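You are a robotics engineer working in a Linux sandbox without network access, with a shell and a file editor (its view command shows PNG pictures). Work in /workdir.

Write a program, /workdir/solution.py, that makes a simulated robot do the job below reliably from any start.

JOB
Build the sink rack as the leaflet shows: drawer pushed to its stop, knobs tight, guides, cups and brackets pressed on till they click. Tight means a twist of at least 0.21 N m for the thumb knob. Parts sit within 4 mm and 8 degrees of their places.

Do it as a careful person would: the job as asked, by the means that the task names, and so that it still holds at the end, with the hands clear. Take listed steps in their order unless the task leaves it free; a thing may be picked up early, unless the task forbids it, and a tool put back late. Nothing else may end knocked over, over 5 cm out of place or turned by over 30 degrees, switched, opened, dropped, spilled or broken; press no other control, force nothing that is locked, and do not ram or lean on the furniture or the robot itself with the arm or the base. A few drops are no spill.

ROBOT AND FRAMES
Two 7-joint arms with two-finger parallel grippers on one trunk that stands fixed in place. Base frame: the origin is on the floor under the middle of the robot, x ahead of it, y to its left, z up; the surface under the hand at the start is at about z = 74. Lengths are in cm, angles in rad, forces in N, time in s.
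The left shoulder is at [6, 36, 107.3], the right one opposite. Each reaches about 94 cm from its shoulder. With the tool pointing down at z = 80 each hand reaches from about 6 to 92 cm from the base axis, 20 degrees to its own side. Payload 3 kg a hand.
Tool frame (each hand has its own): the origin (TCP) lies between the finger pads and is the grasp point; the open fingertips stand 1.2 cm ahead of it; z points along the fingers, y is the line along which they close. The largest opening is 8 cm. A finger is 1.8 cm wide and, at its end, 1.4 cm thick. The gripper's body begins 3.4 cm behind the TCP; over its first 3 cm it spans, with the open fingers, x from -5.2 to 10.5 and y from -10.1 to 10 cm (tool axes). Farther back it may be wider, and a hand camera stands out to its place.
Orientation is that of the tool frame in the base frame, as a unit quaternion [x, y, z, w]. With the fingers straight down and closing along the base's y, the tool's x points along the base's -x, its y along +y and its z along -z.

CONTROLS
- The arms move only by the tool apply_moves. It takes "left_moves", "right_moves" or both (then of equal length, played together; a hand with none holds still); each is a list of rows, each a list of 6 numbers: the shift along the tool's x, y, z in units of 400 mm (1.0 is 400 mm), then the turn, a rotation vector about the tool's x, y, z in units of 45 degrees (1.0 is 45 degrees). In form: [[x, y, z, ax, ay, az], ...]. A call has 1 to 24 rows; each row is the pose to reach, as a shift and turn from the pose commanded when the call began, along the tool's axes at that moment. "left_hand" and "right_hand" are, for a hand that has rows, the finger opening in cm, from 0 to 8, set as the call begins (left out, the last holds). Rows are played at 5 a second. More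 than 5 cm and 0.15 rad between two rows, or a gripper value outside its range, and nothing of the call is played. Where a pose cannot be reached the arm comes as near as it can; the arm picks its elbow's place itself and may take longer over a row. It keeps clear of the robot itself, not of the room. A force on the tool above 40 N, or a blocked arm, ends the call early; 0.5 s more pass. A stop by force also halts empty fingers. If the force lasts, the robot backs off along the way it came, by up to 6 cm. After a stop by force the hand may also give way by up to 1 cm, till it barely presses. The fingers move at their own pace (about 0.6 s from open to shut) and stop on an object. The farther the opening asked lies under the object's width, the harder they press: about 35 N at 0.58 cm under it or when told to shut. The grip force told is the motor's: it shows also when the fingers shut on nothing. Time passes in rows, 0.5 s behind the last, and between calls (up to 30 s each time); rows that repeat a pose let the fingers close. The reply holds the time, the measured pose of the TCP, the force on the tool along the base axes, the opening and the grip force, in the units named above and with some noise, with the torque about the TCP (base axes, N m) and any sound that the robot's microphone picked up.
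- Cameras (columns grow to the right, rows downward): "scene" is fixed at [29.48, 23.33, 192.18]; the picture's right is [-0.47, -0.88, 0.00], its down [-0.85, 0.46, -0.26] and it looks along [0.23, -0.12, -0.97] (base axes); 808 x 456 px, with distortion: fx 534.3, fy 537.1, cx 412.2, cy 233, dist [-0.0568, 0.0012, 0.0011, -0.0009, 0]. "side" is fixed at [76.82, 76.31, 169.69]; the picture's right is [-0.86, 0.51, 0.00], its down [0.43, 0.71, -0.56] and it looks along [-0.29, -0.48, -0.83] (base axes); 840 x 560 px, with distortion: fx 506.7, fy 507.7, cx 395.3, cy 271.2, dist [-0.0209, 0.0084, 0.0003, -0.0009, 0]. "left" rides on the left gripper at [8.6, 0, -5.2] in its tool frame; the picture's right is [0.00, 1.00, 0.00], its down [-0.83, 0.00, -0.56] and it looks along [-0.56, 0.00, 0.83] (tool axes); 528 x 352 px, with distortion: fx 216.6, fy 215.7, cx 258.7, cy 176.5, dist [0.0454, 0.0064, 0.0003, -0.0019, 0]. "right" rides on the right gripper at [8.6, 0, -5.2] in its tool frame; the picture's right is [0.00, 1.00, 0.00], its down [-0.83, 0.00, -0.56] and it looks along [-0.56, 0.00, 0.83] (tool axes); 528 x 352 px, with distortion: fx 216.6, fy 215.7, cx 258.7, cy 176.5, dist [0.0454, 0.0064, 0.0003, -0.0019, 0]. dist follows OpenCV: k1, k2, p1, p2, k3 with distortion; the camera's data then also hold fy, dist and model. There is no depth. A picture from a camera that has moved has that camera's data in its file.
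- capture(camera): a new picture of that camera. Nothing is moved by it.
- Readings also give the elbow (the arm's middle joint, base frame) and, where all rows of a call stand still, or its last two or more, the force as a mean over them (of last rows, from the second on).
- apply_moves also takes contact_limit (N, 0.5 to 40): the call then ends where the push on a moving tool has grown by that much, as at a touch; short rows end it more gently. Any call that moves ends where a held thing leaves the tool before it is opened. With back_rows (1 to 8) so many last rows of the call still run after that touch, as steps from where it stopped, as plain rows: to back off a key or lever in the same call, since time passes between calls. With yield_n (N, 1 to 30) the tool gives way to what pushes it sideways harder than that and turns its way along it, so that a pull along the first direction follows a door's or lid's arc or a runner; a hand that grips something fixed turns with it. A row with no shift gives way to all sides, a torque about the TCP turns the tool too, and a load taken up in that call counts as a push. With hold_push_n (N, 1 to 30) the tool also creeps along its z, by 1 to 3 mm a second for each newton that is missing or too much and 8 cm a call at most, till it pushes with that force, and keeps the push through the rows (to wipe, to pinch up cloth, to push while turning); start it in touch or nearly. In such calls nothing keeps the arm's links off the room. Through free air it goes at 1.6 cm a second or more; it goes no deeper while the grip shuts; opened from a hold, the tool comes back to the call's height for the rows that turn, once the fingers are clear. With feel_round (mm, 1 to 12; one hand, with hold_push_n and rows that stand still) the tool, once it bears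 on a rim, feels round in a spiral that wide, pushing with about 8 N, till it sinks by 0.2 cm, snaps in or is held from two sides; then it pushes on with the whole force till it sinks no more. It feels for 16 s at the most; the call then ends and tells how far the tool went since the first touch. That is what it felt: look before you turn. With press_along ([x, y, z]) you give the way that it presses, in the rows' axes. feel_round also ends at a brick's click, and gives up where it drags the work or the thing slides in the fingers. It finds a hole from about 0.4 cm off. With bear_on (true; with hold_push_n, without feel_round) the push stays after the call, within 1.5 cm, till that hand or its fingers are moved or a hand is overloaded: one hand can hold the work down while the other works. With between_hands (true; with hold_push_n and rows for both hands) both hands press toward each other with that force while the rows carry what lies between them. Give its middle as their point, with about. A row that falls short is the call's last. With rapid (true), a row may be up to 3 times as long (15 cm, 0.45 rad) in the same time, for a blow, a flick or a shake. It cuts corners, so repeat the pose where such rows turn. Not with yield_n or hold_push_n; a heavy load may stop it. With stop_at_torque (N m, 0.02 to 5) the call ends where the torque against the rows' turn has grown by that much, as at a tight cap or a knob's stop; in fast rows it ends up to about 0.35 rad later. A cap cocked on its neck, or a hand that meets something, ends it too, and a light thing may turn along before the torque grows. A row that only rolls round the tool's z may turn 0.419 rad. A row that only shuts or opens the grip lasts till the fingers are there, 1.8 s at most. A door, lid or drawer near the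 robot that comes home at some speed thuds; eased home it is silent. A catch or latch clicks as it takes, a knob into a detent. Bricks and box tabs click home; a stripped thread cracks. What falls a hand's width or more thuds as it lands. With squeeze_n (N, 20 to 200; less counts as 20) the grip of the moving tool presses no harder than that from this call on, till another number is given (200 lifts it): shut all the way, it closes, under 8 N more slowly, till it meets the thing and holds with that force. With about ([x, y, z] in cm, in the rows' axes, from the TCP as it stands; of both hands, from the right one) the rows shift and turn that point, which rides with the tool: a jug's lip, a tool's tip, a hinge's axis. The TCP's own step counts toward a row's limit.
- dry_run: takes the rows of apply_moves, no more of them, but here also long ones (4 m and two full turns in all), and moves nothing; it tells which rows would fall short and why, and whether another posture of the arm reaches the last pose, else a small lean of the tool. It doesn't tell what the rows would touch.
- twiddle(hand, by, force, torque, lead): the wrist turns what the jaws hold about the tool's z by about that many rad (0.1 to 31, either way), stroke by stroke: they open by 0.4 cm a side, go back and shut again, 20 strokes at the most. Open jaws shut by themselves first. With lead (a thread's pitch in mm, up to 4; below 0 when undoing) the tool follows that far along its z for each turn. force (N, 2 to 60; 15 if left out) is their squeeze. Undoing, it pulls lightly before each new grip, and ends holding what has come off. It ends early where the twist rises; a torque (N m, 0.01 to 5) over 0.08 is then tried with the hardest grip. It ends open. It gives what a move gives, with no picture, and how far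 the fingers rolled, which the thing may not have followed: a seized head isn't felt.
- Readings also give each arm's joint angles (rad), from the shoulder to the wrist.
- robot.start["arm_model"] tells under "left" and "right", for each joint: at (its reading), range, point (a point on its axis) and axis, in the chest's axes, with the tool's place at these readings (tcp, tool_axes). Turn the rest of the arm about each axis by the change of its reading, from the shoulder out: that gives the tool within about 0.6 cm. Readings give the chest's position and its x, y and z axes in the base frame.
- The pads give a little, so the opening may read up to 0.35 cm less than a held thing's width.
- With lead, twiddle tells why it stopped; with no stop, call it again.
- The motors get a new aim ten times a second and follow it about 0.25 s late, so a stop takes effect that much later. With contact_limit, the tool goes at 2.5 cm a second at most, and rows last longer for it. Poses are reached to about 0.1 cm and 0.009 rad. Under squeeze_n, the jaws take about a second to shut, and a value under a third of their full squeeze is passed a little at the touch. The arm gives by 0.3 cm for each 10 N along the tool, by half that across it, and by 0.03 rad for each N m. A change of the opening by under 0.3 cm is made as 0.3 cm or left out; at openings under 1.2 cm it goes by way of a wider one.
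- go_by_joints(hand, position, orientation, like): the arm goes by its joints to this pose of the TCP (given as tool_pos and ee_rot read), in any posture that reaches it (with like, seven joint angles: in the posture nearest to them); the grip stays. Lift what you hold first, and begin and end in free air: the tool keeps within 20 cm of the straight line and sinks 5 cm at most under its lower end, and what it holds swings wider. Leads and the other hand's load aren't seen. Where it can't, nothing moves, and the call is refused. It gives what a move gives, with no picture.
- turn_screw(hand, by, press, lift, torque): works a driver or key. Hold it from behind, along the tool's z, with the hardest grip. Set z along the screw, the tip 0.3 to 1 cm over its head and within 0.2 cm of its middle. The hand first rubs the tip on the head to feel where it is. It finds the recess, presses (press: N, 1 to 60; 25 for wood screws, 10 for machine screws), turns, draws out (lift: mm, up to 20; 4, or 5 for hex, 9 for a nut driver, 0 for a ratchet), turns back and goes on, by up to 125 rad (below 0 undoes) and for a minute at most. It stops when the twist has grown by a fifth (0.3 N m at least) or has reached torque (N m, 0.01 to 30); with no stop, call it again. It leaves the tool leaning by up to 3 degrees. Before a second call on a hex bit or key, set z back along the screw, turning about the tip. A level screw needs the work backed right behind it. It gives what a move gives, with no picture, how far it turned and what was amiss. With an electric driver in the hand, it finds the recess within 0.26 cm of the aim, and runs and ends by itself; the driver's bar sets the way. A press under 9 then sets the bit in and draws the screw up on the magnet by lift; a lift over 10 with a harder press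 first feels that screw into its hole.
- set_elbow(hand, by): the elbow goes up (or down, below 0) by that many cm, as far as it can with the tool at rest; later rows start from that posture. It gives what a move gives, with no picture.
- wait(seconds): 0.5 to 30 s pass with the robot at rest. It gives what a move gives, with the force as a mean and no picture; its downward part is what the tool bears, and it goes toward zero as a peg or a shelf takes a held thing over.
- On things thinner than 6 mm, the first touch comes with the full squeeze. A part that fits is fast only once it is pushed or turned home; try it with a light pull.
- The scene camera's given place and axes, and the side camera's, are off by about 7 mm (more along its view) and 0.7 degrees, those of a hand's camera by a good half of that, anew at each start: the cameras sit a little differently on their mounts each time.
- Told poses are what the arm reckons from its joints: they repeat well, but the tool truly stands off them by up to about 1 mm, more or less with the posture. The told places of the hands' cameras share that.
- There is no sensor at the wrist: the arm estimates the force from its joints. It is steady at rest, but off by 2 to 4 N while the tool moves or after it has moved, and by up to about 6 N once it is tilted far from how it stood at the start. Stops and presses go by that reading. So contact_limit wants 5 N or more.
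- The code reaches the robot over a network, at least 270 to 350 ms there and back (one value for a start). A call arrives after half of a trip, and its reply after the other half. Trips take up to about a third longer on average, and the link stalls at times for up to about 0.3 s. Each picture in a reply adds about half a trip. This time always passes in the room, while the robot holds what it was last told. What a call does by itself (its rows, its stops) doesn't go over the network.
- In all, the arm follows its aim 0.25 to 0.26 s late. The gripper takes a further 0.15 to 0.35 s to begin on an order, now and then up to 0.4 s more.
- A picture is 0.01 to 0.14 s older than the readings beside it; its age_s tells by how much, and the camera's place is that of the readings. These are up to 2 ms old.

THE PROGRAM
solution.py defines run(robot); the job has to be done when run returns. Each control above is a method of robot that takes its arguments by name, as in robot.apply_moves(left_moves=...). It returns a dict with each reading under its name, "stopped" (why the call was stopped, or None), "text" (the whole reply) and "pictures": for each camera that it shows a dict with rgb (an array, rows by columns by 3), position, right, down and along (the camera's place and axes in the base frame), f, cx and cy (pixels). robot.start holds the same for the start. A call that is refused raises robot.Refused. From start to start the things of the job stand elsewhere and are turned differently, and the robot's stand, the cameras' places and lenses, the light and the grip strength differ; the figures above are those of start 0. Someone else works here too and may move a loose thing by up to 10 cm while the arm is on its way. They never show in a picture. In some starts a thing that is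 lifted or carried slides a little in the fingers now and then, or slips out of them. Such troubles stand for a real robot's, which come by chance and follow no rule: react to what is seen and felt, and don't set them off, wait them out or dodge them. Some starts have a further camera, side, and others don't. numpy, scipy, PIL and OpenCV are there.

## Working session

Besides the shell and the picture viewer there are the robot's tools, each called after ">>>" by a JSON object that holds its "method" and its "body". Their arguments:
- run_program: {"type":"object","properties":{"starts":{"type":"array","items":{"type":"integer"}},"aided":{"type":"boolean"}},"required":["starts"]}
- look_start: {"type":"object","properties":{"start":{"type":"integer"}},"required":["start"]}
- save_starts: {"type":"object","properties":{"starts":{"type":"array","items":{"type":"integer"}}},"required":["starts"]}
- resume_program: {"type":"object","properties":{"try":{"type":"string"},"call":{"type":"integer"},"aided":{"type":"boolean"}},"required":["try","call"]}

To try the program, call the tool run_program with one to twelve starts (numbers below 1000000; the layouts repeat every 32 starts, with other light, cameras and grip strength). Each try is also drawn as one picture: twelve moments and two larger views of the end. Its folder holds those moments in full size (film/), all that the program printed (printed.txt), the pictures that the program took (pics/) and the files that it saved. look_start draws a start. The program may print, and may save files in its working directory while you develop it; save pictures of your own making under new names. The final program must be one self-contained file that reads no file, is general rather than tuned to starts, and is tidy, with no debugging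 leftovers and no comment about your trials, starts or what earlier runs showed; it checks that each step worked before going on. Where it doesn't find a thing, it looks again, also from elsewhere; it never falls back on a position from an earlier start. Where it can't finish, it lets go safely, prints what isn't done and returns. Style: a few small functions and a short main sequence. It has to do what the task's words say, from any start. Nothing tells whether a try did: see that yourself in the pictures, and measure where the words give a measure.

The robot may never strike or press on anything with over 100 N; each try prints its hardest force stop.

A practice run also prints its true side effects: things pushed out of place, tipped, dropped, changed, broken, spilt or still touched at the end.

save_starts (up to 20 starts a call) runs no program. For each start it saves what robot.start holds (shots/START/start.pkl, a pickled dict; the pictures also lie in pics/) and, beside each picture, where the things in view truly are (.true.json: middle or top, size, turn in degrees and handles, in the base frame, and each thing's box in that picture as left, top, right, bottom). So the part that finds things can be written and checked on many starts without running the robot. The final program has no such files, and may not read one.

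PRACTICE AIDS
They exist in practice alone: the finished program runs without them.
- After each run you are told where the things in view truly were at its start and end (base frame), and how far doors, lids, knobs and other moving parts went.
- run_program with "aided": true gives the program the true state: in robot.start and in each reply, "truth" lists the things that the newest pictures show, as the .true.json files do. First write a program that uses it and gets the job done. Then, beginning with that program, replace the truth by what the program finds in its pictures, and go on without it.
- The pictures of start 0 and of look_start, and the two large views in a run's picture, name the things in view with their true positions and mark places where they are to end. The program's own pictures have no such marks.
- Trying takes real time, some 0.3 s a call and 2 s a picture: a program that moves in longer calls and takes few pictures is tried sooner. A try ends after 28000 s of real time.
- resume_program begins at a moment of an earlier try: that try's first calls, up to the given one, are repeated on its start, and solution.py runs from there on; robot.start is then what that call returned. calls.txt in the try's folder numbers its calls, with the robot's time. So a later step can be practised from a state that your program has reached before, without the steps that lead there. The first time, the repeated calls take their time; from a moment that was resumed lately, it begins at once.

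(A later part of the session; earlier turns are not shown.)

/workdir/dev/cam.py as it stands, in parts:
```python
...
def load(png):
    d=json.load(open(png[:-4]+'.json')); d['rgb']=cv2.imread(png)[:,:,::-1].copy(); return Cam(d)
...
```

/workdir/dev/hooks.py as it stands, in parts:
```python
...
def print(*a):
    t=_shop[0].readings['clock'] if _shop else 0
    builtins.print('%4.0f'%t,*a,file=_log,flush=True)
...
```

```bash
cd /workdir; cat src/d_vision.py
```

```text
# ------------------------------------------------------------------ pictures

MOUNT = frame((8.64, 0, -5.22), (-0.5623, 0, 0.8269), np.array([-0.8269, 0, -0.5623]))
ANY = (-2, -1, 998, 999)
TINTS = {  # ramps up and down over hue (degrees), saturation and lightness
    'white': (ANY, (-2, -1, 0.05, 0.1), (0.6, 0.8, 998, 999)),
    'pale': (ANY, (-2, -1, 0.1, 0.15), (0.28, 0.4, 998, 999)),
    'dark': (ANY, (-2, -1, 0.15, 0.28), (-2, -1, 0.32, 0.46)),
    'grey': ((208, 228, 290, 310), (0.025, 0.055, 0.16, 0.24), (0.25, 0.36, 998, 999)),
    'beige': ((48, 56, 74, 88), (0.08, 0.16, 0.42, 0.55), (0.25, 0.42, 998, 999)),
    'wood': ((47, 54, 66, 71), (0.2, 0.32, 998, 999), ANY),
    'brass': ((63, 69, 90, 100), (0.28, 0.48, 998, 999), ANY),
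    'orange': ((16, 27, 47, 53), (0.18, 0.36, 998, 999), ANY),
    'green': ((95, 115, 172, 188), (0.05, 0.12, 998, 999), ANY),
    'blue': ((190, 205, 260, 280), (0.22, 0.34, 998, 999), ANY),
    'red': ((0, 8, 30, 36), (0.22, 0.36, 998, 999), ANY),
}


def fill(canvas, pixels, value):
    cv2.fillConvexPoly(canvas, cv2.convexHull((pixels * 16).astype(np.int32)), value, shift=4)


class View:
    """A picture from a hand's camera, freed of the lens's distortion. `free` marks the pixels that show the room."""

    def __init__(self, arm, picture):
        self.arm, self.tints = arm, {}
        self.tool = frame(picture['position'], picture['along'], np.array(picture['down'])) @ inv(MOUNT)
        self.tool[:3, 3] = arm.pose[:3, 3]
        self.lens = np.array([[picture['f'], 0, picture['cx']], [0, picture['fy'], picture['cy']], [0, 0, 1]])
        raw = np.ascontiguousarray(picture['rgb'], np.uint8)
        self.size = raw.shape[1::-1]
        maps = cv2.initUndistortRectifyMap(self.lens, np.array(picture['dist']), None, self.lens, self.size, cv2.CV_32FC1)
        self.rgb = cv2.remap(raw, *maps, cv2.INTER_CUBIC, borderMode=cv2.BORDER_REPLICATE)
        free = cv2.remap(np.ones(raw.shape[:2], np.uint8), *maps, cv2.INTER_NEAREST)
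        for piece in finger_pieces(arm.width):
            fill(free, self.pixels(carry(self.tool, piece.corners)), 0)
        self.free = cv2.erode(free, np.ones((7, 7)), borderValue=0)
        self.hands = [Thing(hand_kind(round(arm.other.width, 1)), arm.other.pose)]
        samples = raw[::4, ::4].reshape(-1, 3).astype(np.float32)
        samples = samples[samples.max(1) < 252]
        self.white = samples[samples.min(1) >= np.percentile(samples.min(1), 90)].mean(0)

    @property
    def pose(self):
        return self.tool @ MOUNT @ self.arm.camera_fix

    @property
    def eye(self):
        return self.pose[:3, 3]

    @property
    def matrix(self):
        return self.lens @ inv(self.pose)[:3]

    def pixels(self, points):
        seen = carry(self.matrix, points)
        return seen[..., :2] / np.maximum(seen[..., 2:], 0.2)

    def shows(self, points):
        columns, rows = np.clip(self.pixels(points).round(), 0, np.subtract(self.size, 1)).astype(int).T
        return (self.free[rows, columns] > 0) & (carry(self.matrix, points)[:, 2] > 3)

    def smooth(self):
        return cv2.GaussianBlur(self.rgb.astype(np.float32), (0, 0), 0.7) / self.white

    def tint(self, name):
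        """How surely each pixel has that tint, from 0 to 255."""
        if not self.tints:
            red, green, blue = cv2.split(np.log(self.smooth() + 0.02))
            saturation, hue = cv2.cartToPolar(red - green, green - blue, angleInDegrees=True)
            for tint, ramps in TINTS.items():
                sure = 255
                for value, (a, b, c, d) in zip((hue, saturation, np.exp(green)), ramps):
                    sure = sure * np.clip(np.minimum((value - a) / (b - a), (d - value) / (d - c)), 0, 1)
                self.tints[tint] = sure.astype(np.uint8)
        return self.tints[name]

    def hidden(self, points, things):
        """Which of the points lie behind the things or the other hand."""
        eye, hidden = self.eye, np.zeros(len(points), bool)
        rays = unit(points - eye)
        for thing in things + self.hands:
            to_thing, back = thing.middle - eye, inv(thing.pose)
            near = np.linalg.norm(np.cross(rays, to_thing), axis=1) < thing.kind.shape.radius + 0.2
            hidden[near] |= thing.kind.shape.hides(carry(back, points[near]), carry(back, eye), thing.kind.margin)
        return hidden


def blank(canvas, matrix, things, tints):
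    """Sets to zero where the things show one of the tints."""
    for thing in things:
        for corners, tint in thing.kind.shape.patches:
            if tint in tints and tint != 'white':
                seen = carry(matrix @ thing.pose, corners)
                if seen[:, 2].min() > 2:
                    fill(canvas, seen[:, :2] / seen[:, 2:], 0)


def plan(views, tint, height, known=()):
    """Map, on the relief's grid, of how surely the views agree on a tint at that height that no known thing explains."""
    cells = np.array([[0, Relief.CELL, Relief.CORNER[0]], [Relief.CELL, 0, Relief.CORNER[1]], [0, 0, height], [0, 0, 1]])
    total, count = np.zeros(Relief.SIZE, np.float32), np.full(Relief.SIZE, 0.5, np.float32)
    for view in views:
        new = np.ones_like(view.free)
        blank(new, view.matrix, [*known, *view.hands], [tint])
        layers = view.free, view.tint(tint) * view.free * cv2.erode(new, np.ones((5, 5)))
        free, sure = (cv2.warpPerspective(layer, view.matrix @ cells, Relief.SIZE[::-1], flags=cv2.WARP_INVERSE_MAP | 1)
                      for layer in layers)
        total += sure
        count += free
    return total / count / 255


def spots(views, tint, height, size, known):
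    """Places where a patch of that tint and about that size stands out, the clearest first."""
    coarse = 2 * Relief.CELL
    sure = cv2.resize(plan(views, tint, height, known), None, fx=0.5, fy=0.5, interpolation=cv2.INTER_AREA)
    peaks = cv2.GaussianBlur(sure, (0, 0), 0.35 * size / coarse) - cv2.GaussianBlur(sure, (0, 0), 1.1 * size / coarse)
    cells = np.argwhere((peaks > 0.025) & (peaks == cv2.dilate(peaks, np.ones((9, 9)))))
    return [np.r_[Relief.CORNER + (cell + 0.25) * coarse, height] for cell in cells[np.argsort(-peaks[tuple(cells.T)])]]


# ------------------------------------------------------------------ finding things by their tints

class Judge:
    """Tells how well a kind of thing, in poses near one place, agrees with the tints in the views."""
    TILE = 96

    def __init__(self, kind, middle, views, others, most=4):
        self.shape, self.tints = kind.shape, sorted({patch[1] for patch in kind.shape.patches})
        self.reach = 1.25 * kind.shape.radius + 1
        probes = middle + 0.4 * kind.shape.radius * np.array([X, -X, Y, -Y])
        views = sorted((view for view in views if view.shows(probes).any()), key=lambda view: np.linalg.norm(view.eye - middle))
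        tiles = sorted((self.tile(view, middle, others) for view in views[:most + 2]), key=lambda tile: -tile[0])[:most]
        self.views = [tile[1] for tile in tiles]
        if tiles:
            self.matrices, self.eyes, free, sure = (np.array(column) for column in list(zip(*tiles))[2:])
            self.free, self.sure = np.vstack(free), [np.vstack(sure[:, k]).astype(np.float32) for k in range(len(self.tints))]

    def tile(self, view, middle, others):
        """Worth, view, camera, free pixels and tints of a small picture that is centred on the place."""
        eye, size = view.eye, (self.TILE, self.TILE)
        distance = np.linalg.norm(middle - eye)
        focal, half = self.TILE / 2 * distance / self.reach, self.TILE / 2
        matrix = np.array([[focal, 0, half], [0, focal, half], [0, 0, 1]]) @ inv(frame(eye, middle - eye, view.pose[:3, 1]))[:3]
        warp = view.matrix[:, :3] @ inv(matrix[:, :3])
        free, *sure = (cv2.warpPerspective(layer, warp, size, flags=cv2.WARP_INVERSE_MAP | 1)
                       for layer in [view.free] + [view.tint(tint) for tint in self.tints])
        grid = np.mgrid[1:self.TILE:3, 1:self.TILE:3][::-1].reshape(2, -1).T
        rays = np.c_[grid, np.ones(len(grid))] @ inv(matrix[:, :3]).T
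        depths = np.minimum(distance + self.reach, (eye[2] - middle[2]) / np.maximum(-rays[:, 2], 1e-3))
        hidden = view.hidden(eye + rays * depths[:, None], others).reshape(self.TILE // 3, -1)
        free[np.kron(hidden, np.ones((3, 3))) > 0] = 0
        blank(free, matrix, others + view.hands, self.tints)
        free = cv2.erode(free, np.ones((5, 5)))
        near = [np.maximum(0, 1 - cv2.distanceTransform((layer * free < 128).view(np.uint8), cv2.DIST_L2, 3) / 14) for layer in sure]
        return free[24:-24, 24:-24].mean() ** 2 / distance, view, matrix, eye, free, np.stack([np.divide(sure, 255), near], -1)

    def score(self, pose):
        """From 0 to 1: how much more each tint shows inside its outline than round it."""
        if not self.views:
            return 0
        corners = carry(pose, self.shape.patch_corners)
        seen = carry(self.matrices, corners)
        pixels = np.clip(seen[..., :2] / np.maximum(seen[..., 2:], 0.2), -200, 300)
        farthest = np.maximum.reduceat(np.linalg.norm(corners - self.eyes[:, None], axis=2), self.shape.patch_firsts[:-1], axis=1)
        canvas = np.zeros((len(self.views), self.TILE, self.TILE), np.uint8)
        for tile, points, order in zip(canvas, pixels, np.argsort(-farthest)):
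            for k in order:
                fill(tile, points[slice(*self.shape.patch_firsts[k:k + 2])], 1 + self.tints.index(self.shape.patches[k][1]))
        total, weights = 0, 1e-6
        for k, sure in enumerate(self.sure):
            outline = (canvas.reshape(self.free.shape) == k + 1).view(np.uint8)
            inside, ring = outline & self.free, (cv2.dilate(outline, np.ones((9, 9))) - outline) & self.free
            (within, near), round_it = cv2.mean(sure, inside)[:2], cv2.mean(sure, ring)[0]
            share = cv2.countNonZero(inside) / (cv2.countNonZero(outline) + 1)
            weight = min(1, cv2.countNonZero(outline) * (2 * self.reach / self.TILE) ** 2 / len(self.views) / 1.5)
            total += weight * max(within - round_it, 0.3 * near * (1 - round_it)) * min(1, 2 * share)
            weights += weight
        return total / weights - max(0, TABLE - 0.3 - corners[:, 2].min()) / 3

    def climb(self, pose, spread, steps):
        """The best score and pose that random steps of shrinking size find."""
        best, step = self.score(pose), None
        for size in np.geomspace(1.2, 0.25, steps):
            if step is None:
                step = RANDOM.normal(size=6) * spread * size * (RANDOM.random(6) < 0.6)
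                step[:3] = step[:3] if RANDOM.random() < 0.75 else 2 * step[0] * unit(pose[:3, RANDOM.integers(3)] * (1, 1, 0))
            trial = nudged(pose, carry(pose, self.shape.middle), step)
            score = self.score(trial)
            best, pose, step = (score, trial, step) if score > best else (best, pose, None)
        return best, pose


def nudged(pose, pivot, step):
    return shift(pivot) @ untwist(step) @ shift(-pivot) @ pose


def floor_at(things, spot):
    """Height of the table, or of the tray or base that lies there."""
    floor = TABLE
    for thing in things:
        if thing.kind in FLOORS and (np.abs(carry(inv(thing.pose), spot)[:2]) < thing.kind.shape.corners.max(0)[:2]).all():
            floor = max(floor, thing.pose[2, 3] + FLOORS[thing.kind])
    return floor


def resting(kind, point, spot, floor):
    """All ways in which the thing can lie on the floor with that point of it over the spot."""
    poses = []
    for rest, yaw in itertools.product(kind.rests, kind.yaws):
        pose = turn(Z, yaw) @ rest
        poses.append(shift(*(spot - carry(pose, point))[:2], floor - carry(pose, kind.shape.corners)[:, 2].min()) @ pose)
    return poses


def guesses(kind, poses, views, others, count, steps, known=()):
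    """The best of the poses, unlike each other and improved, with their scores; the best first."""
    judge = Judge(kind, carry(np.array(poses), kind.shape.middle).mean(0), views, others, 3 if count > 1 else 2)
    scores, starts = np.array([judge.score(pose) for pose in poses]), list(known)
    for k in np.argsort(-scores):
        if len(starts) < count and scores[k] > 0.05 and all(kind.angle(poses[k], other) > 30 for other in starts):
            starts.append(poses[k])
    return sorted((judge.climb(pose, kind.spread, steps) for pose in starts), key=lambda guess: -guess[0])


# ------------------------------------------------------------------ fitting edges

def edge_samples(thing, view, others, reach):
    """For the edge points that show: edge strength across each, by half pixels, and how they move in the picture
    with the thing (the first six columns) and with the camera."""
    shape, camera = thing.kind.shape, view.pose
    index, bounds = shape.seen_from(carry(inv(thing.pose), camera[:3, 3]))
    points = carry(thing.pose, shape.points[index])
    keep = view.shows(points) & ~view.hidden(points, others)
    index, bounds, points = index[keep], bounds[keep], points[keep]
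    pixels, seen = view.pixels(points), carry(inv(camera), points)
    along = unit(view.pixels(points + 0.01 * shape.along[index] @ thing.pose[:3, :3].T) - pixels)
    across = along[:, ::-1] * (1, -1)
    steps = np.arange(-reach - 0.5, reach + 0.6, 0.5)
    places = (pixels[:, None] + steps[:, None] * across[:, None])[:, None] + (np.arange(-1, 2)[:, None] * along[:, None])[:, :, None]
    if not len(points):
        return np.zeros((0, len(steps) - 2)), np.zeros((0, 12))
    colours = cv2.remap(view.smooth(), places.reshape(len(points), -1, 2).astype(np.float32), None, cv2.INTER_CUBIC,
                        borderMode=cv2.BORDER_REPLICATE).reshape(len(points), 3, -1, 3).mean(1)
    strength = np.linalg.norm(colours[:, 2:] - colours[:, :-2], axis=2)
    slope = across * view.lens.diagonal()[:2] / seen[:, 2:]
    by_camera = np.c_[slope, -(slope * seen[:, :2]).sum(1) / seen[:, 2]]
    by_room = by_camera @ camera[:3, :3].T
    return strength, np.c_[by_room, np.cross(points - thing.middle, by_room), -by_camera, -np.cross(seen, by_camera)]


def ridges(strength):
    """Edge strength, capped and measured against its surroundings."""
    capped = (strength / (strength + 0.08)).astype(np.float32)
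    return capped - cv2.GaussianBlur(capped, (0, 1), 5, borderType=cv2.BORDER_REPLICATE)


def best_step(strength, moves, spread):
    """The step, drawn round zero with that spread, that lays the points on the strongest edges."""
    gain, middle, rows = ridges(strength), strength.shape[1] // 2, np.arange(len(strength))
    mean, scatter = np.zeros(len(spread)), np.eye(len(spread))
    for blur in (3, 3, 2, 2, 1.5, 1, 1, 0.5):
        draws = RANDOM.multivariate_normal(mean, scatter, 250, method='cholesky')
        columns = np.clip(np.rint(2 * (draws * spread) @ moves.T).astype(int) + middle, 0, 2 * middle)
        scores = cv2.GaussianBlur(gain, (0, 1), blur)[rows, columns].mean(1) - 0.001 * (draws ** 2).sum(1)
        elite = draws[np.argsort(-scores)[:25]]
        scatter = 0.8 * np.cov((elite - mean).T, ddof=0) + 0.2 * scatter + 1e-6 * np.eye(len(spread))
        mean = elite.mean(0)
    return mean * spread


def nearest_edges(strength):
    """Offset (pixels) and weight of the edge nearest to each point."""
    offsets, rows = (np.arange(1, strength.shape[1] - 1) - strength.shape[1] // 2) / 2, np.arange(len(strength))
    inner = strength[:, 1:-1]
    merit = ((inner >= strength[:, :-2]) & (inner > strength[:, 2:])) * inner * np.exp(-0.5 * (offsets / 1.2) ** 2)
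    peak = merit.argmax(1)
    before, at, after = (strength[rows, peak + k] for k in range(3))
    offset = offsets[peak] + 0.25 * (before - after) / np.minimum(before - 2 * at + after, -1e-6)
    weight = (merit[rows, peak] > 0) * at ** 2 / (at ** 2 + 0.05 ** 2) / (1 + (offset / 0.9) ** 2) ** 2
    return np.where(weight > 0, offset, 0), weight


def fit(thing, views, others, spread, basis=np.eye(6), camera_spread=np.zeros(6)):
    """Moves the thing, and with a camera spread the first view's camera, till its edges lie on those in the views.
    `spread` is how far off it may be along the axes of `basis`. Returns how well the edges agree, from 0 to 1."""
    arm, spread = views[0].arm, np.r_[spread, camera_spread]
    scale = np.eye(12) * spread
    scale[:6, :6] = basis @ scale[:6, :6]
    scale, gone, agreement = scale[:, spread > 0], np.zeros((spread > 0).sum()), 0
    for search in (1, 0.35, 0, 0, 0, 0):
        samples = [edge_samples(thing, view, others, 14 if search else 3) for view in views]
        strength, moves = (np.vstack(column) for column in zip(*samples))
        if len(strength) < 12:
            return 0
        moves = moves @ scale
        if search:
            some = RANDOM.permutation(len(moves))[:900]
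            step = best_step(strength[some], moves[some], np.full(len(gone), search))
        else:
            offsets, weights = nearest_edges(strength)
            weighted, agreement = moves.T * weights, weights.mean()
            step = np.linalg.solve(weighted @ moves + 4 * np.eye(len(gone)), weighted @ offsets - 4 * gone)
        gone += step
        thing.pose = nudged(thing.pose, thing.middle, scale[:6] @ step)
        arm.camera_fix = arm.camera_fix @ untwist(scale[6:] @ step)
    return agreement


def merit(thing, views, others, spread=None, **options):
    """Fits the thing to the best of the views and tells, from 0 to 1, how well tints and edges then agree."""
    judge = Judge(thing.kind, thing.middle, views, others)
    if not judge.views:
        return 0
    agreement = fit(thing, judge.views, others, thing.kind.slack if spread is None else spread, **options)
    return np.sqrt(max(judge.score(thing.pose), 0) * agreement)


def clashes(thing, others):
    """Whether the thing would fill room that another fills."""
    points = carry(thing.pose, thing.kind.shape.points[::5])
    return any((other.kind.shape.depth(carry(inv(other.pose), points)) < -0.2).mean() > 0.2 for other in others
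               if np.linalg.norm(other.middle - thing.middle) < other.kind.shape.radius + 1)


def resolve(kind, pose, views, others):
    """The merit and the likeliest pose of a thing that lies about where that pose says, in whatever way."""
    found = [(0, pose)]
    for count, steps in ((4, 40), (7, 60)) if len(kind.rests) > 1 else ((3, 70),):
        middle = carry(found[0][1], kind.shape.middle)
        poses = resting(kind, kind.shape.middle, middle, floor_at(others, middle))
        found = guesses(kind, poses, views, others, count, steps, [guess[1] for guess in found[:2]])
    things = [Thing(kind, pose) for score, pose in found[:4] if score > 0.8 * found[0][0]]
    merits = [merit(thing, views, others) * (not clashes(thing, others)) for thing in things]
    return max([(0, pose), *zip(merits, (thing.pose for thing in things))], key=lambda entry: entry[0])


def sightings(kind, views, others, allowed):
    """Rough poses in which the views seem to show a thing of that kind at an allowed spot, the likeliest first."""
    found = []
    for tint, point, size in kind.cues:
        heights = [TABLE + 0.2 + carry(rest, point)[2] - carry(rest, kind.shape.corners)[:, 2].min() for rest in kind.rests]
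        for height in [max(heights), min(heights)] if np.ptp(heights) > 4 else [np.median(heights)]:
            for spot in list(filter(allowed, spots(views, tint, height, size, others)))[:16]:
                found += guesses(kind, resting(kind, point, spot, floor_at(others, spot)), views, others, 1, 30)
    return [pose for score, pose in sorted(found, key=lambda guess: -guess[0]) if score > 0.15]


def search(kind, views, others, allowed, known=(), tries=3):
    """The merit and the pose of the clearest thing of that kind that the views show."""
    best, tried = (0, None), []
    for pose in [*known, *sightings(kind, views, others, allowed)]:
        middle = carry(pose, kind.shape.middle)
        if len(tried) < tries and best[0] < CLEAR and all(np.linalg.norm(middle - place) > 0.8 for place in tried):
            worth, pose = resolve(kind, pose, views, others)
            DEBUG > 1 and print('    ', kind.name, middle.round(1), round(worth, 2))
            best = max(best, (worth * allowed(carry(pose, kind.shape.middle)), pose), key=lambda entry: entry[0])
            tried.append(middle)
    return best


DOUBTFUL, SURE, CLEAR = 0.25, 0.38, 0.5
```

```bash
cd /workdir; cat src/e_look.py src/f_stock.py; cat dev/hooks.py dev/m_stock.py dev/off.py dev/build.py
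```

```text
# ------------------------------------------------------------------ looking

def capture(arm):
    return View(arm, arm.shop.call('capture', camera=arm.side)['pictures'][arm.side])


def vantages(arm, points, distance, slants, left_out):
    """Tool poses from which the camera looks at the points, the lines of sight, and the cost of each."""
    middle, relief, in_sight = points.mean(0), arm.shop.relief(), arm.shop.relief(*left_out)
    cameras = np.array([shift(middle) @ turn(Z, heading) @ turn(X, 180 - slant) @ shift(0, 0, -distance * stretch)
                        for heading in range(0, 360, 30) for slant in slants for stretch in (1, 1.25, 1.55)])
    tools, eyes = cameras @ inv(MOUNT), cameras[:, :3, 3]
    costs = arm.costs(tools, relief)[0] + 2.5 * (np.linalg.norm(eyes - middle, axis=1) / distance - 1)
    costs[relief.headroom(carry(tools, arm.outline()), relief.wide) < 1.5] = np.inf
    rays = unit(eyes[:, None] - points)
    sights = points[:, None] + rays[:, :, None] * np.arange(1.5, distance, 0.5)[:, None]
    costs += 5 * (in_sight.headroom(sights, in_sight.top) < -0.3).mean(1)
    return tools, unit(eyes - middle), costs


def look(arm, points, distance, count, slants=(20, 34, 48), left_out=()):
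    """Pictures of the points from several sides."""
    tools, lines, costs = vantages(arm, np.atleast_2d(points), distance, slants, left_out)
    views = []
    while len(views) < count and np.isfinite(costs).any():
        moves = twist(inv(arm.pose) @ tools)
        best = np.argmin(costs + np.linalg.norm(moves[:, 3:], axis=1) * 0.4)
        try:
            arm.travel(tools[best], None if arm.load else WIDEST)
            views.append(capture(arm))
        except Trouble as trouble:
            print(trouble)
        costs += 6 * np.maximum(0, 1 - np.linalg.norm(lines - lines[best], axis=1) / 0.85)
        costs[best] = np.inf
    return views


class Shop:
    """The robot, its arms and what is known of the things on the table."""

    def __init__(self, robot):
        self.robot, self.readings, self.things = robot, dict(robot.start), []
        self.arms = [Arm(self, 'left'), Arm(self, 'right')]
        self.known, self.table, self.ground = False, None, np.full(Relief.SIZE, TABLE, np.float32)

    def call(self, name, **arguments):
        reply = getattr(self.robot, name)(**arguments)
        self.readings.update(reply)
        return reply

    def all(self, kind):
        return [thing for thing in self.things if thing.kind is kind]

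    def without(self, *left_out):
        return [thing for thing in self.things if thing not in left_out]

    def relief(self, *left_out):
        return Relief(self.without(*left_out) if self.known else [UNSEEN], self.ground)

    def on_table(self, spot):
        return Relief.under(spot + 1.5 * X, self.table) > 0

    def nearest_arm(self, point):
        return min(self.arms, key=lambda arm: np.linalg.norm(arm.pivots[0] - point))


# ------------------------------------------------------------------ taking stock

def table_top(views):
    """Map of where the table is."""
    bright = (plan(views, 'pale', TABLE) > 0.45).astype(np.uint8)
    outlines = cv2.findContours(cv2.morphologyEx(bright, cv2.MORPH_OPEN, np.ones((7, 7))), cv2.RETR_EXTERNAL, cv2.CHAIN_APPROX_SIMPLE)[0]
    areas = [cv2.contourArea(outline) for outline in outlines]
    top = np.zeros_like(bright)
    cv2.fillConvexPoly(top, cv2.convexHull(np.vstack([o for o, area in zip(outlines, areas) if area > max(areas) / 5])), 1)
    return top


def cloths(views):
    """Heights of the cloths on the table."""
    cloth = (plan(views, 'blue', TABLE + 1) + plan(views, 'red', TABLE + 1) > 0.35).astype(np.uint8)
    cloth = cv2.morphologyEx(cloth, cv2.MORPH_CLOSE, np.ones((3, 3)))
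    cloth &= cv2.dilate(cv2.erode(cloth, np.ones((19, 19))), np.ones((49, 49)))
    return TABLE + np.minimum(4, 1.5 * Relief.CELL * cv2.distanceTransform(cloth, cv2.DIST_L2, 3))


def furniture(shop, views):
    """The trays under the drawer and the shelf, and the leaflet behind the base."""
    base, drawer, shelf = (shop.all(kind)[0].middle for kind in (BASE, DRAWER, SHELF))
    starts = {kind: [shift(on_it[0] + x, on_it[1] + y, TABLE) @ turn(Z, -90) for x in range(-13, 2, 2) for y in range(-9, 6, 2)]
              for kind, on_it in ((DRAWER_TRAY, drawer), (SHELF_TRAY, shelf))}
    starts[LEAFLET] = [shift(base[0] + x, base[1] + y, TABLE) @ turn(Z, yaw) @ LEAFLET.rests[0]
                       for x in np.arange(14, 31, 1.5) for y in np.arange(-9, 10, 1.5) for yaw in range(-105, -74, 6)]
    for kind, poses in starts.items():
        judge = Judge(kind, carry(np.array(poses), kind.shape.middle).mean(0), views, shop.things, 5)
        best = np.argsort([judge.score(pose) for pose in poses])[-3:]
        thing = Thing(kind, max((judge.climb(poses[k], kind.spread / 2, 50) for k in best), key=lambda guess: guess[0])[1])
        fit(thing, judge.views, shop.things, kind.slack * (2, 2, 0.5, 1, 1, 1))
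        yield thing


def survey(shop, forward=(50, 76), slants=(10, 22)):
    """Pictures of the whole table."""
    views = []
    for arm, sideways in zip(shop.arms, ((12, 35, 58), (10, -15, -40))):
        for k, y in enumerate(sideways):
            for x in forward[::(-1) ** k]:
                views += look(arm, (x, y, TABLE), 33, 1, slants)
    return views


def calibrate(arm, base):
    """Finds how the hand's camera really sits, from pictures of the base."""
    views = look(arm, carry(base.pose, [(u, v, 2) for u, v in STUDS]), 19, 5, (8, 30, 48))
    for _ in range(2):
        agreement = fit(base, views, arm.shop.without(base), BASE.slack * (1, 1, 0.6, 0.5, 0.5, 1), camera_spread=CAMERA_SLACK)
    DEBUG and print(arm.side, len(views), round(agreement, 2), (twist(arm.camera_fix) * [1, 1, 1, 57, 57, 57]).round(2), base.middle.round(2))
    return views


def inspect(arm, thing, count=2):
    """Looks closely at a thing and corrects its pose. Returns whether it is there, and the views."""
    shop, kind = arm.shop, thing.kind
    points = carry(thing.pose, kind.shape.points[::len(kind.shape.points) // 14])
    views = look(arm, points, 10 + kind.shape.radius, count, left_out=[thing])
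    cue = carry(thing.pose, kind.cue[1])
    worth, pose = resolve(kind, cue, floor_at(shop.without(thing), cue), views, shop.without(thing), [thing.pose], 4)
    DEBUG and print('inspect', kind.name, thing.middle.round(1), len(views), round(worth, 2), pose is None or np.round(gap(pose, thing.pose), 1))
    if worth > SURE:
        thing.pose = pose
    return worth > SURE, views


def gather(shop, kind, views, closely):
    """Adds what the views show of the missing things of that kind."""
    finder = candidates(shop, kind, views)
    while len(shop.all(kind)) < COUNTS[kind] and (thing := next(finder, None)):
        shop.things.append(thing)
        if closely and not inspect(shop.nearest_arm(thing.middle), thing)[0]:
            shop.things.remove(thing)


def take_stock(shop):
    """Finds all the parts and the things round them, and calibrates the cameras."""
    views = survey(shop)
    shop.table, shop.ground = table_top(views), cloths(views)
    for kind in (BASE, DRAWER, SHELF, POST, CUP):
        gather(shop, kind, views, False)
    shop.things += furniture(shop, views)
    shop.known = True
    for arm in shop.arms[::-1]:
        views += calibrate(arm, shop.all(BASE)[0])
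    for thing in shop.things:
        merit(thing, views, shop.without(thing))
    shop.things = shop.without(*shop.all(CUP))
    for kind in (CUP, ROD, BRACKET, KNOB, GUIDE):
        gather(shop, kind, views, True)


CAMERA_SLACK = np.repeat([0.25, 0.005], 3)
DEBUG = 0
import os,pickle,time,builtins,traceback
START=int(os.getcwd().split('start')[-1]) if 'start' in os.getcwd() else -1
_log=open('log.txt','w'); _states=[]; _shop=[]
DEBUG=1
KINDS={k:v for k,v in list(globals().items()) if isinstance(v,Kind)}; KNAME={v:k for k,v in KINDS.items()}
def print(*a):
    t=_shop[0].readings['clock'] if _shop else 0
    builtins.print('%4.0f'%t,*a,file=_log,flush=True)
def say(*a): print(*a); builtins.print(*a)
def state_of(shop):
    pack=lambda t:(KNAME[t.kind],t.pose.copy(),getattr(t,'done',False))
    return dict(clock=shop.readings['clock'],calls=shop.ncalls,things=[pack(t) for t in shop.things],
      arms={a.side:dict(pose=a.pose,width=a.width,fix=a.camera_fix,hold=a.hold,load=a.load and pack(a.load),joints=a.joints) for a in shop.arms})
_init,_call,_capture=Shop.__init__,Shop.call,capture
def _i(self,robot): _init(self,robot); self.ncalls=0; _shop[:]=[self]
def _c(self,name,**kw):
    r=_call(self,name,**kw); self.ncalls+=1
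    if r.get('stopped') and 'contact_limit' not in kw: print('STOP',self.ncalls,r['stopped'])
    return r
Shop.__init__,Shop.call=_i,_c
def capture(arm):
    v=_capture(arm); s=state_of(arm.shop); s['side']=arm.side; _states.append(s); v.number=arm.shop.ncalls
    with open('states.pkl','ab') as f: pickle.dump(s,f)
    return v
def snapshot(shop,name='end'):
    s=state_of(shop); s.update(table=shop.table,ground=shop.ground.astype(np.float16)); pickle.dump(s,open(name+'.pkl','wb'))
def run(robot):
    shop=Shop(robot); t=time.process_time()
    try: take_stock(shop)
    except Exception: say(traceback.format_exc())
    snapshot(shop); say([k.name for k,n in COUNTS.items() if len(shop.all(k))!=n],round(time.process_time()-t))
"""offline views from saved pictures"""
from lib import *
import json,glob,time,pickle
from crop import pics,grid
class FakeArm:
    def __init__(s,side): s.side=side; s.camera_fix=SAME; s.width=8.0; s.other=s; s.pose=SAME; s.load=None
class Far: width=8.0; pose=shift(0,0,300)
def load_views(files,width=8.0):
    arms={k:FakeArm(k) for k in('left','right')}; out=[]
    for f in files:
        d=json.load(open(f[:-4]+'.json')); d['rgb']=cv2.imread(f)[:,:,::-1]; a=arms['left' if 'left' in f.split('/')[-1] else 'right']; a.width=width
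        a.pose=frame(d['position'],d['along'],np.array(d['down']))@inv(MOUNT); a.other=Far; v=View(a,d); v.name=f; out.append(v)
    return out
def truth(s): 
    T={}
    for f in glob.glob(f'/workdir/shots/{s%32}/pics/*.true.json'):
        for t in json.load(open(f))['things']: T[(t['name'],tuple(t['centre']))]=t
    return list(T.values())
def draw(view,things,s=1.0,g=1.2,mask=False):
    im=cv2.resize(view.rgb[:,:,::-1],None,fx=s,fy=s,interpolation=cv2.INTER_CUBIC); im=(255*(im/255.)**(1/g)).astype(np.uint8)
    if mask: im[cv2.resize(view.free,im.shape[1::-1])==0,2]=160
    for t in things:
        sh=t.kind.shape; i,c=sh.seen_from(carry(inv(t.pose),view.pose[:3,3])); P=carry(t.pose,sh.points[i]); P=P[view.shows(P)]
        P=P[~view.hidden(P,[o for o in things if o is not t])]
        for u in (view.pixels(P)+0.5)*s-0.5: cv2.circle(im,(int(u[0]*16),int(u[1]*16)),10,(255,255,0),-1,cv2.LINE_AA,4)
    return im
def zoom(view,things,centre,half,size=400,g=1.3):
    u=view.pixels(np.array(centre,float)); r=half*216/max(3,carry(inv(view.pose),centre)[2]); s=size/2/r
    M=np.array([[s,0,size/2-s*u[0]],[0,s,size/2-s*u[1]]]); im=cv2.warpAffine(view.rgb[:,:,::-1],M,(size,size),flags=cv2.INTER_CUBIC); im=(255*(im/255.)**(1/g)).astype(np.uint8)
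    for t in things:
        sh=t.kind.shape; i,c=sh.seen_from(carry(inv(t.pose),view.pose[:3,3])); P=carry(t.pose,sh.points[i]); P=P[view.shows(P)]
        P=P[~view.hidden(P,[o for o in things if o is not t])]
        for u in view.pixels(P)@M[:,:2].T+M[:,2]: cv2.circle(im,(int(u[0]*16),int(u[1]*16)),14,(255,255,0),-1,cv2.LINE_AA,4)
    return im
class Run:
    """views and states of a try"""
    def __init__(s,run,start=None):
        s.dir=glob.glob('/workdir/runs/%03d_start%s*'%(run,'' if start is None else start))[0] if start is None else '/workdir/runs/%03d_start%d'%(run,start)
        s.states=[]; f=open(s.dir+'/states.pkl','rb')
        try:
            while 1: s.states.append(pickle.load(f))
        except EOFError: pass
        s.files=[p for p in sorted(glob.glob(s.dir+'/pics/*.png'),key=lambda f:int(f.split('/')[-1].split('_')[0])) if '/000_' not in p][-len(s.states):]
        s.arms={k:FakeArm(k) for k in('left','right')}; s.arms['left'].other=s.arms['right']; s.arms['right'].other=s.arms['left']
        s.calls=[t['calls'] for t in s.states]; s.clocks=[t['clock'] for t in s.states]
        try: s.end=pickle.load(open(s.dir+'/end.pkl','rb'))
        except Exception: s.end=s.states[-1]
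    def view(s,i,fix=None):
        st=s.states[i]
        for k,a in s.arms.items():
            d=st['arms'][k]; a.pose,a.width,a.hold=d['pose'],d['width'],d['hold']; a.load=d['load'] and s.thing(d['load']); a.camera_fix=s.end['arms'][k]['fix']
        d=json.load(open(s.files[i][:-4]+'.json')); d['rgb']=cv2.imread(s.files[i])[:,:,::-1]; v=View(s.arms[st['side']],d); v.i=i; v.clock=st['clock']; return v
    def at(s,t0,t1=None): return [s.view(i) for i,c in enumerate(s.clocks) if t0<=c<=(t1 or t0+1)]
    def before(s,t,n): return [s.view(i) for i in [i for i,c in enumerate(s.clocks) if c<=t+0.6][-n:]]
    def thing(s,p): return Thing(globals()[p[0]],p[1].copy())
    def things(s,i=None): return [s.thing(p) for p in (s.end if i is None else s.states[i])['things']]
def label(im,text): cv2.putText(im,text,(4,14),0,0.5,(0,0,255),1); return im
def save(ims,n,name='a'): cv2.imwrite('/workdir/v/%s.png'%name,grid(ims,n))
import glob,sys
parts=[open(f).read() for f in sorted(glob.glob('/workdir/src/[a-z]_*.py'))]
for f in sys.argv[1:]: parts.append('\n\n'+open(f).read())
open('/workdir/solution.py','w').write(''.join(parts))
compile(''.join(parts),'s','exec'); print(''.join(parts).count('\n'),'lines')
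```

View /workdir/start0/pics/000_scene.png

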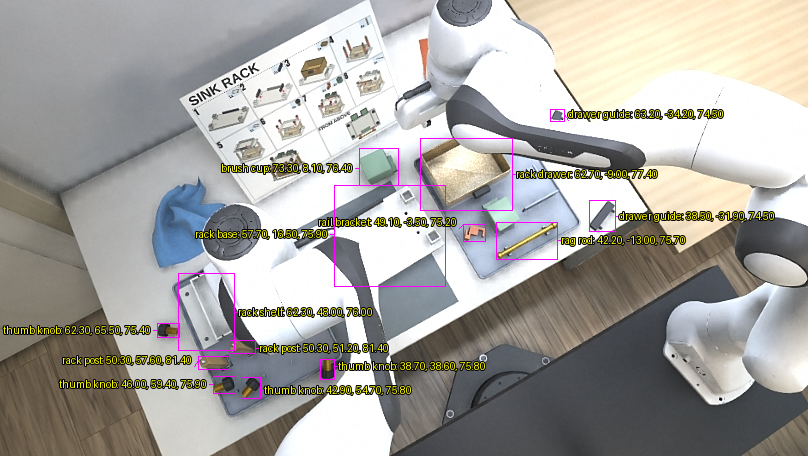

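```bash
cd /workdir; ls v runs/004_start0/pics runs/005_start0/pics runs/012_start0 | head -80; cat runs/012_start0/log.txt; python - <<'E'
import json,glob
T={}
for f in glob.glob('shots/0/pics/*.true.json'):
    d=json.load(open(f)); print(d.keys())
    for t in d['things']: T[(t['name'],tuple(t['centre']))]=t
for t in T.values(): print({k:v for k,v in t.items() if k!='box'})
E
```

```text
runs/004_start0/pics:
000_left.json
000_left.png
000_right.json
000_right.png
000_scene.json
000_scene.png
000_side.json
000_side.png
004_left.json
004_left.png
006_left.json
006_left.png
008_left.json
008_left.png
011_left.json
011_left.png
013_left.json
013_left.png
015_left.json
015_left.png
018_left.json
018_left.png
020_left.json
020_left.png
023_left.json
023_left.png
025_left.json
025_left.png
027_left.json
027_left.png
030_left.json
030_left.png

runs/005_start0/pics:
000_left.json
000_left.png
000_right.json
000_right.png
000_scene.json
000_scene.png
000_side.json
000_side.png
005_left.json
005_left.png
007_left.json
007_left.png
010_left.json
010_left.png
012_left.json
012_left.png
015_left.json
015_left.png
017_left.json
017_left.png
019_left.json
019_left.png
022_left.json
022_left.png
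024_left.json
024_left.png

runs/012_start0:
calls.txt
end.pkl
film
film.png
log.txt
pics
printed.txt
solution.py
states.pkl

v:
a.png
all_truth.txt
b.png
c.png
sc0.png
sc1.png
  55    base [67. 14. 76.] 0.52 0.39
  55    drawer [64. -9. 77.] 0.36 0.35
  55    shelf [57. 48. 74.] 0.32 0.25
  55    post [50. 45. 81.] 0.67 0.62
  55    post [50. 38. 81.] 0.66 0.47
  55    post [50. 58. 81.] 0.65 0.56
  55    post [50. 51. 81.] 0.64 0.5
  55    cup [73.  8. 78.] 0.72 0.49
  55    cup [ 50. -10.  78.] 0.68 0.38
  89 right 5 0.56 [ 0.19 -0.21  0.08  0.13  0.25  0.2 ] [57.7  16.56 76.02]
 121 left 5 0.55 [-0.17 -0.4   0.89  0.11  0.12 -0.37] [57.71 16.55 76.1 ]
 121    cup [ 50. -10.  78.] 0.9 0.55
 138 inspect cup [ 50.4 -10.4  76.8] 2 0.49 [0.2 2.5]
 138    cup [73.  8. 78.] 0.89 0.61
 148 inspect cup [73.3  8.1 76.5] 2 0.56 [0.1 1.6]
 148    rod [ 42. -11.  76.] 0.57 0.59
 155 inspect rod [ 42.1 -13.2  75.7] 2 0.59 [0.3 2.5]
 155    bracket [50. -3. 76.] 0.77 0.71
 167 inspect bracket [49.2 -3.6 75.1] 2 0.67 [0.1 1.6]
 167    bracket [ 94. -26.  76.] 0.42 0.28
 175 inspect bracket [ 94.1 -27.3  75.8] 2 0.26 [ 1.2 63.8]
 175    bracket [ 82. -14.  76.] 0.3 0.22
 182 inspect bracket [ 81.5 -13.3  74.8] 2 0.21 [ 0.6 56.2]
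 182    bracket [ 73. -28.  76.] 0.29 0.42
 189 inspect bracket [ 73.  -28.7  74.5] 2 0.61 [ 0.5 56. ]
 189    knob [62. 65. 76.] 0.68 0.66
 200 inspect knob [62.1 65.5 75.4] 2 0.57 [ 0.2 21.2]
 200    knob [40. 38. 76.] 0.59 0.51
 219 inspect knob [38.7 38.5 75.8] 2 0.47 [0.  2.4]
 219    knob [42. 56. 76.] 0.59 0.53
 230 inspect knob [42.8 54.8 75.8] 2 0.61 [0.1 2.9]
 230    knob [46. 60. 76.] 0.44 0.56
 243 inspect knob [45.9 59.5 75.9] 2 0.65 [ 0.1 14.8]
 243    guide [ 41. -33.  76.] 0.64 0.64
 253 inspect guide [ 38.7 -32.   74.6] 2 0.61 [0.3 1.8]
 253    guide [60.  0. 76.] 0.57 0.37
 262 inspect guide [61.2 -0.3 75. ] 2 0.36 [ 6.  27.7]
 262 [] 23
dict_keys(['time_s', 'things'])
dict_keys(['time_s', 'things'])
dict_keys(['time_s', 'things'])
dict_keys(['time_s', 'things'])
{'name': 'rack base', 'centre': [57.7, 16.5, 75.9], 'size': [25.2, 16.2, 3.8], 'yaw': -87.0, 'tilt': 0, 'foot_top_z': [74.0, 77.8]}
{'name': 'rack drawer', 'centre': [62.7, -9.0, 77.4], 'size': [16.5, 14.6, 6.0], 'yaw': -90.0, 'tilt': 0, 'foot_top_z': [74.4, 80.4]}
{'name': 'rack post', 'centre': [50.3, 57.6, 81.4], 'size': [1.6, 1.6, 14.1], 'yaw': -90.0, 'tilt': 0, 'foot_top_z': [74.4, 88.5]}
{'name': 'rack post', 'centre': [50.3, 51.2, 81.4], 'size': [1.6, 1.6, 14.1], 'yaw': -90.0, 'tilt': 0, 'foot_top_z': [74.4, 88.5]}
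{'name': 'rack post', 'centre': [50.3, 44.8, 81.4], 'size': [1.6, 1.6, 14.1], 'yaw': -90.0, 'tilt': 0, 'foot_top_z': [74.4, 88.5]}
{'name': 'rack post', 'centre': [50.3, 38.4, 81.4], 'size': [1.6, 1.6, 14.1], 'yaw': -90.0, 'tilt': 0, 'foot_top_z': [74.4, 88.5]}
{'name': 'rack shelf', 'centre': [62.3, 48.0, 76.0], 'size': [25.0, 14.6, 3.2], 'yaw': -90.0, 'tilt': 0, 'foot_top_z': [74.4, 77.6]}
{'name': 'rag rod', 'centre': [42.2, -13.0, 75.7], 'size': [15.4, 1.5, 1.5], 'yaw': -90.0, 'tilt': 9, 'foot_top_z': [74.8, 76.6]}
{'name': 'drawer guide', 'centre': [63.2, -34.2, 74.5], 'size': [1.0, 7.6, 2.8], 'yaw': 34.0, 'tilt': 90, 'foot_top_z': [74.0, 75.0]}
{'name': 'drawer guide', 'centre': [38.5, -31.9, 74.5], 'size': [1.0, 7.6, 2.8], 'yaw': 21.0, 'tilt': 90, 'foot_top_z': [74.0, 75.0]}
{'name': 'thumb knob', 'centre': [62.3, 65.5, 75.4], 'size': [2.8, 2.8, 3.8], 'yaw': 144.0, 'tilt': 90, 'foot_top_z': [73.7, 77.1]}
{'name': 'thumb knob', 'centre': [46.0, 59.4, 75.9], 'size': [2.8, 2.8, 3.8], 'yaw': -95.0, 'tilt': 92, 'foot_top_z': [74.4, 77.3]}
{'name': 'thumb knob', 'centre': [42.9, 54.7, 75.8], 'size': [2.8, 2.8, 3.8], 'yaw': -156.0, 'tilt': 90, 'foot_top_z': [73.9, 77.7]}
{'name': 'thumb knob', 'centre': [38.7, 38.6, 75.8], 'size': [2.8, 2.8, 3.8], 'yaw': 159.0, 'tilt': 103, 'foot_top_z': [74.0, 77.6]}
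{'name': 'brush cup', 'centre': [73.3, 8.1, 76.4], 'size': [5.6, 5.4, 7.0], 'yaw': -6.0, 'tilt': 81, 'foot_top_z': [73.2, 79.7]}
{'name': 'rail bracket', 'centre': [49.1, -3.5, 75.2], 'size': [1.8, 4.3, 3.4], 'yaw': -130.0, 'tilt': 90, 'foot_top_z': [74.1, 76.3]}
```

```bash
cd /workdir; python - <<'E'
import cv2,glob,numpy as np
fs=sorted(glob.glob('runs/005_start0/pics/0[0-2]*_left.png'))[1:]
ims=[cv2.imread(f) for f in fs]
print(len(ims))
rows=[np.hstack(ims[i:i+3]) for i in range(0,9,3)]
cv2.imwrite('v/a.png',np.vstack(rows))
E
```

```text
9
```

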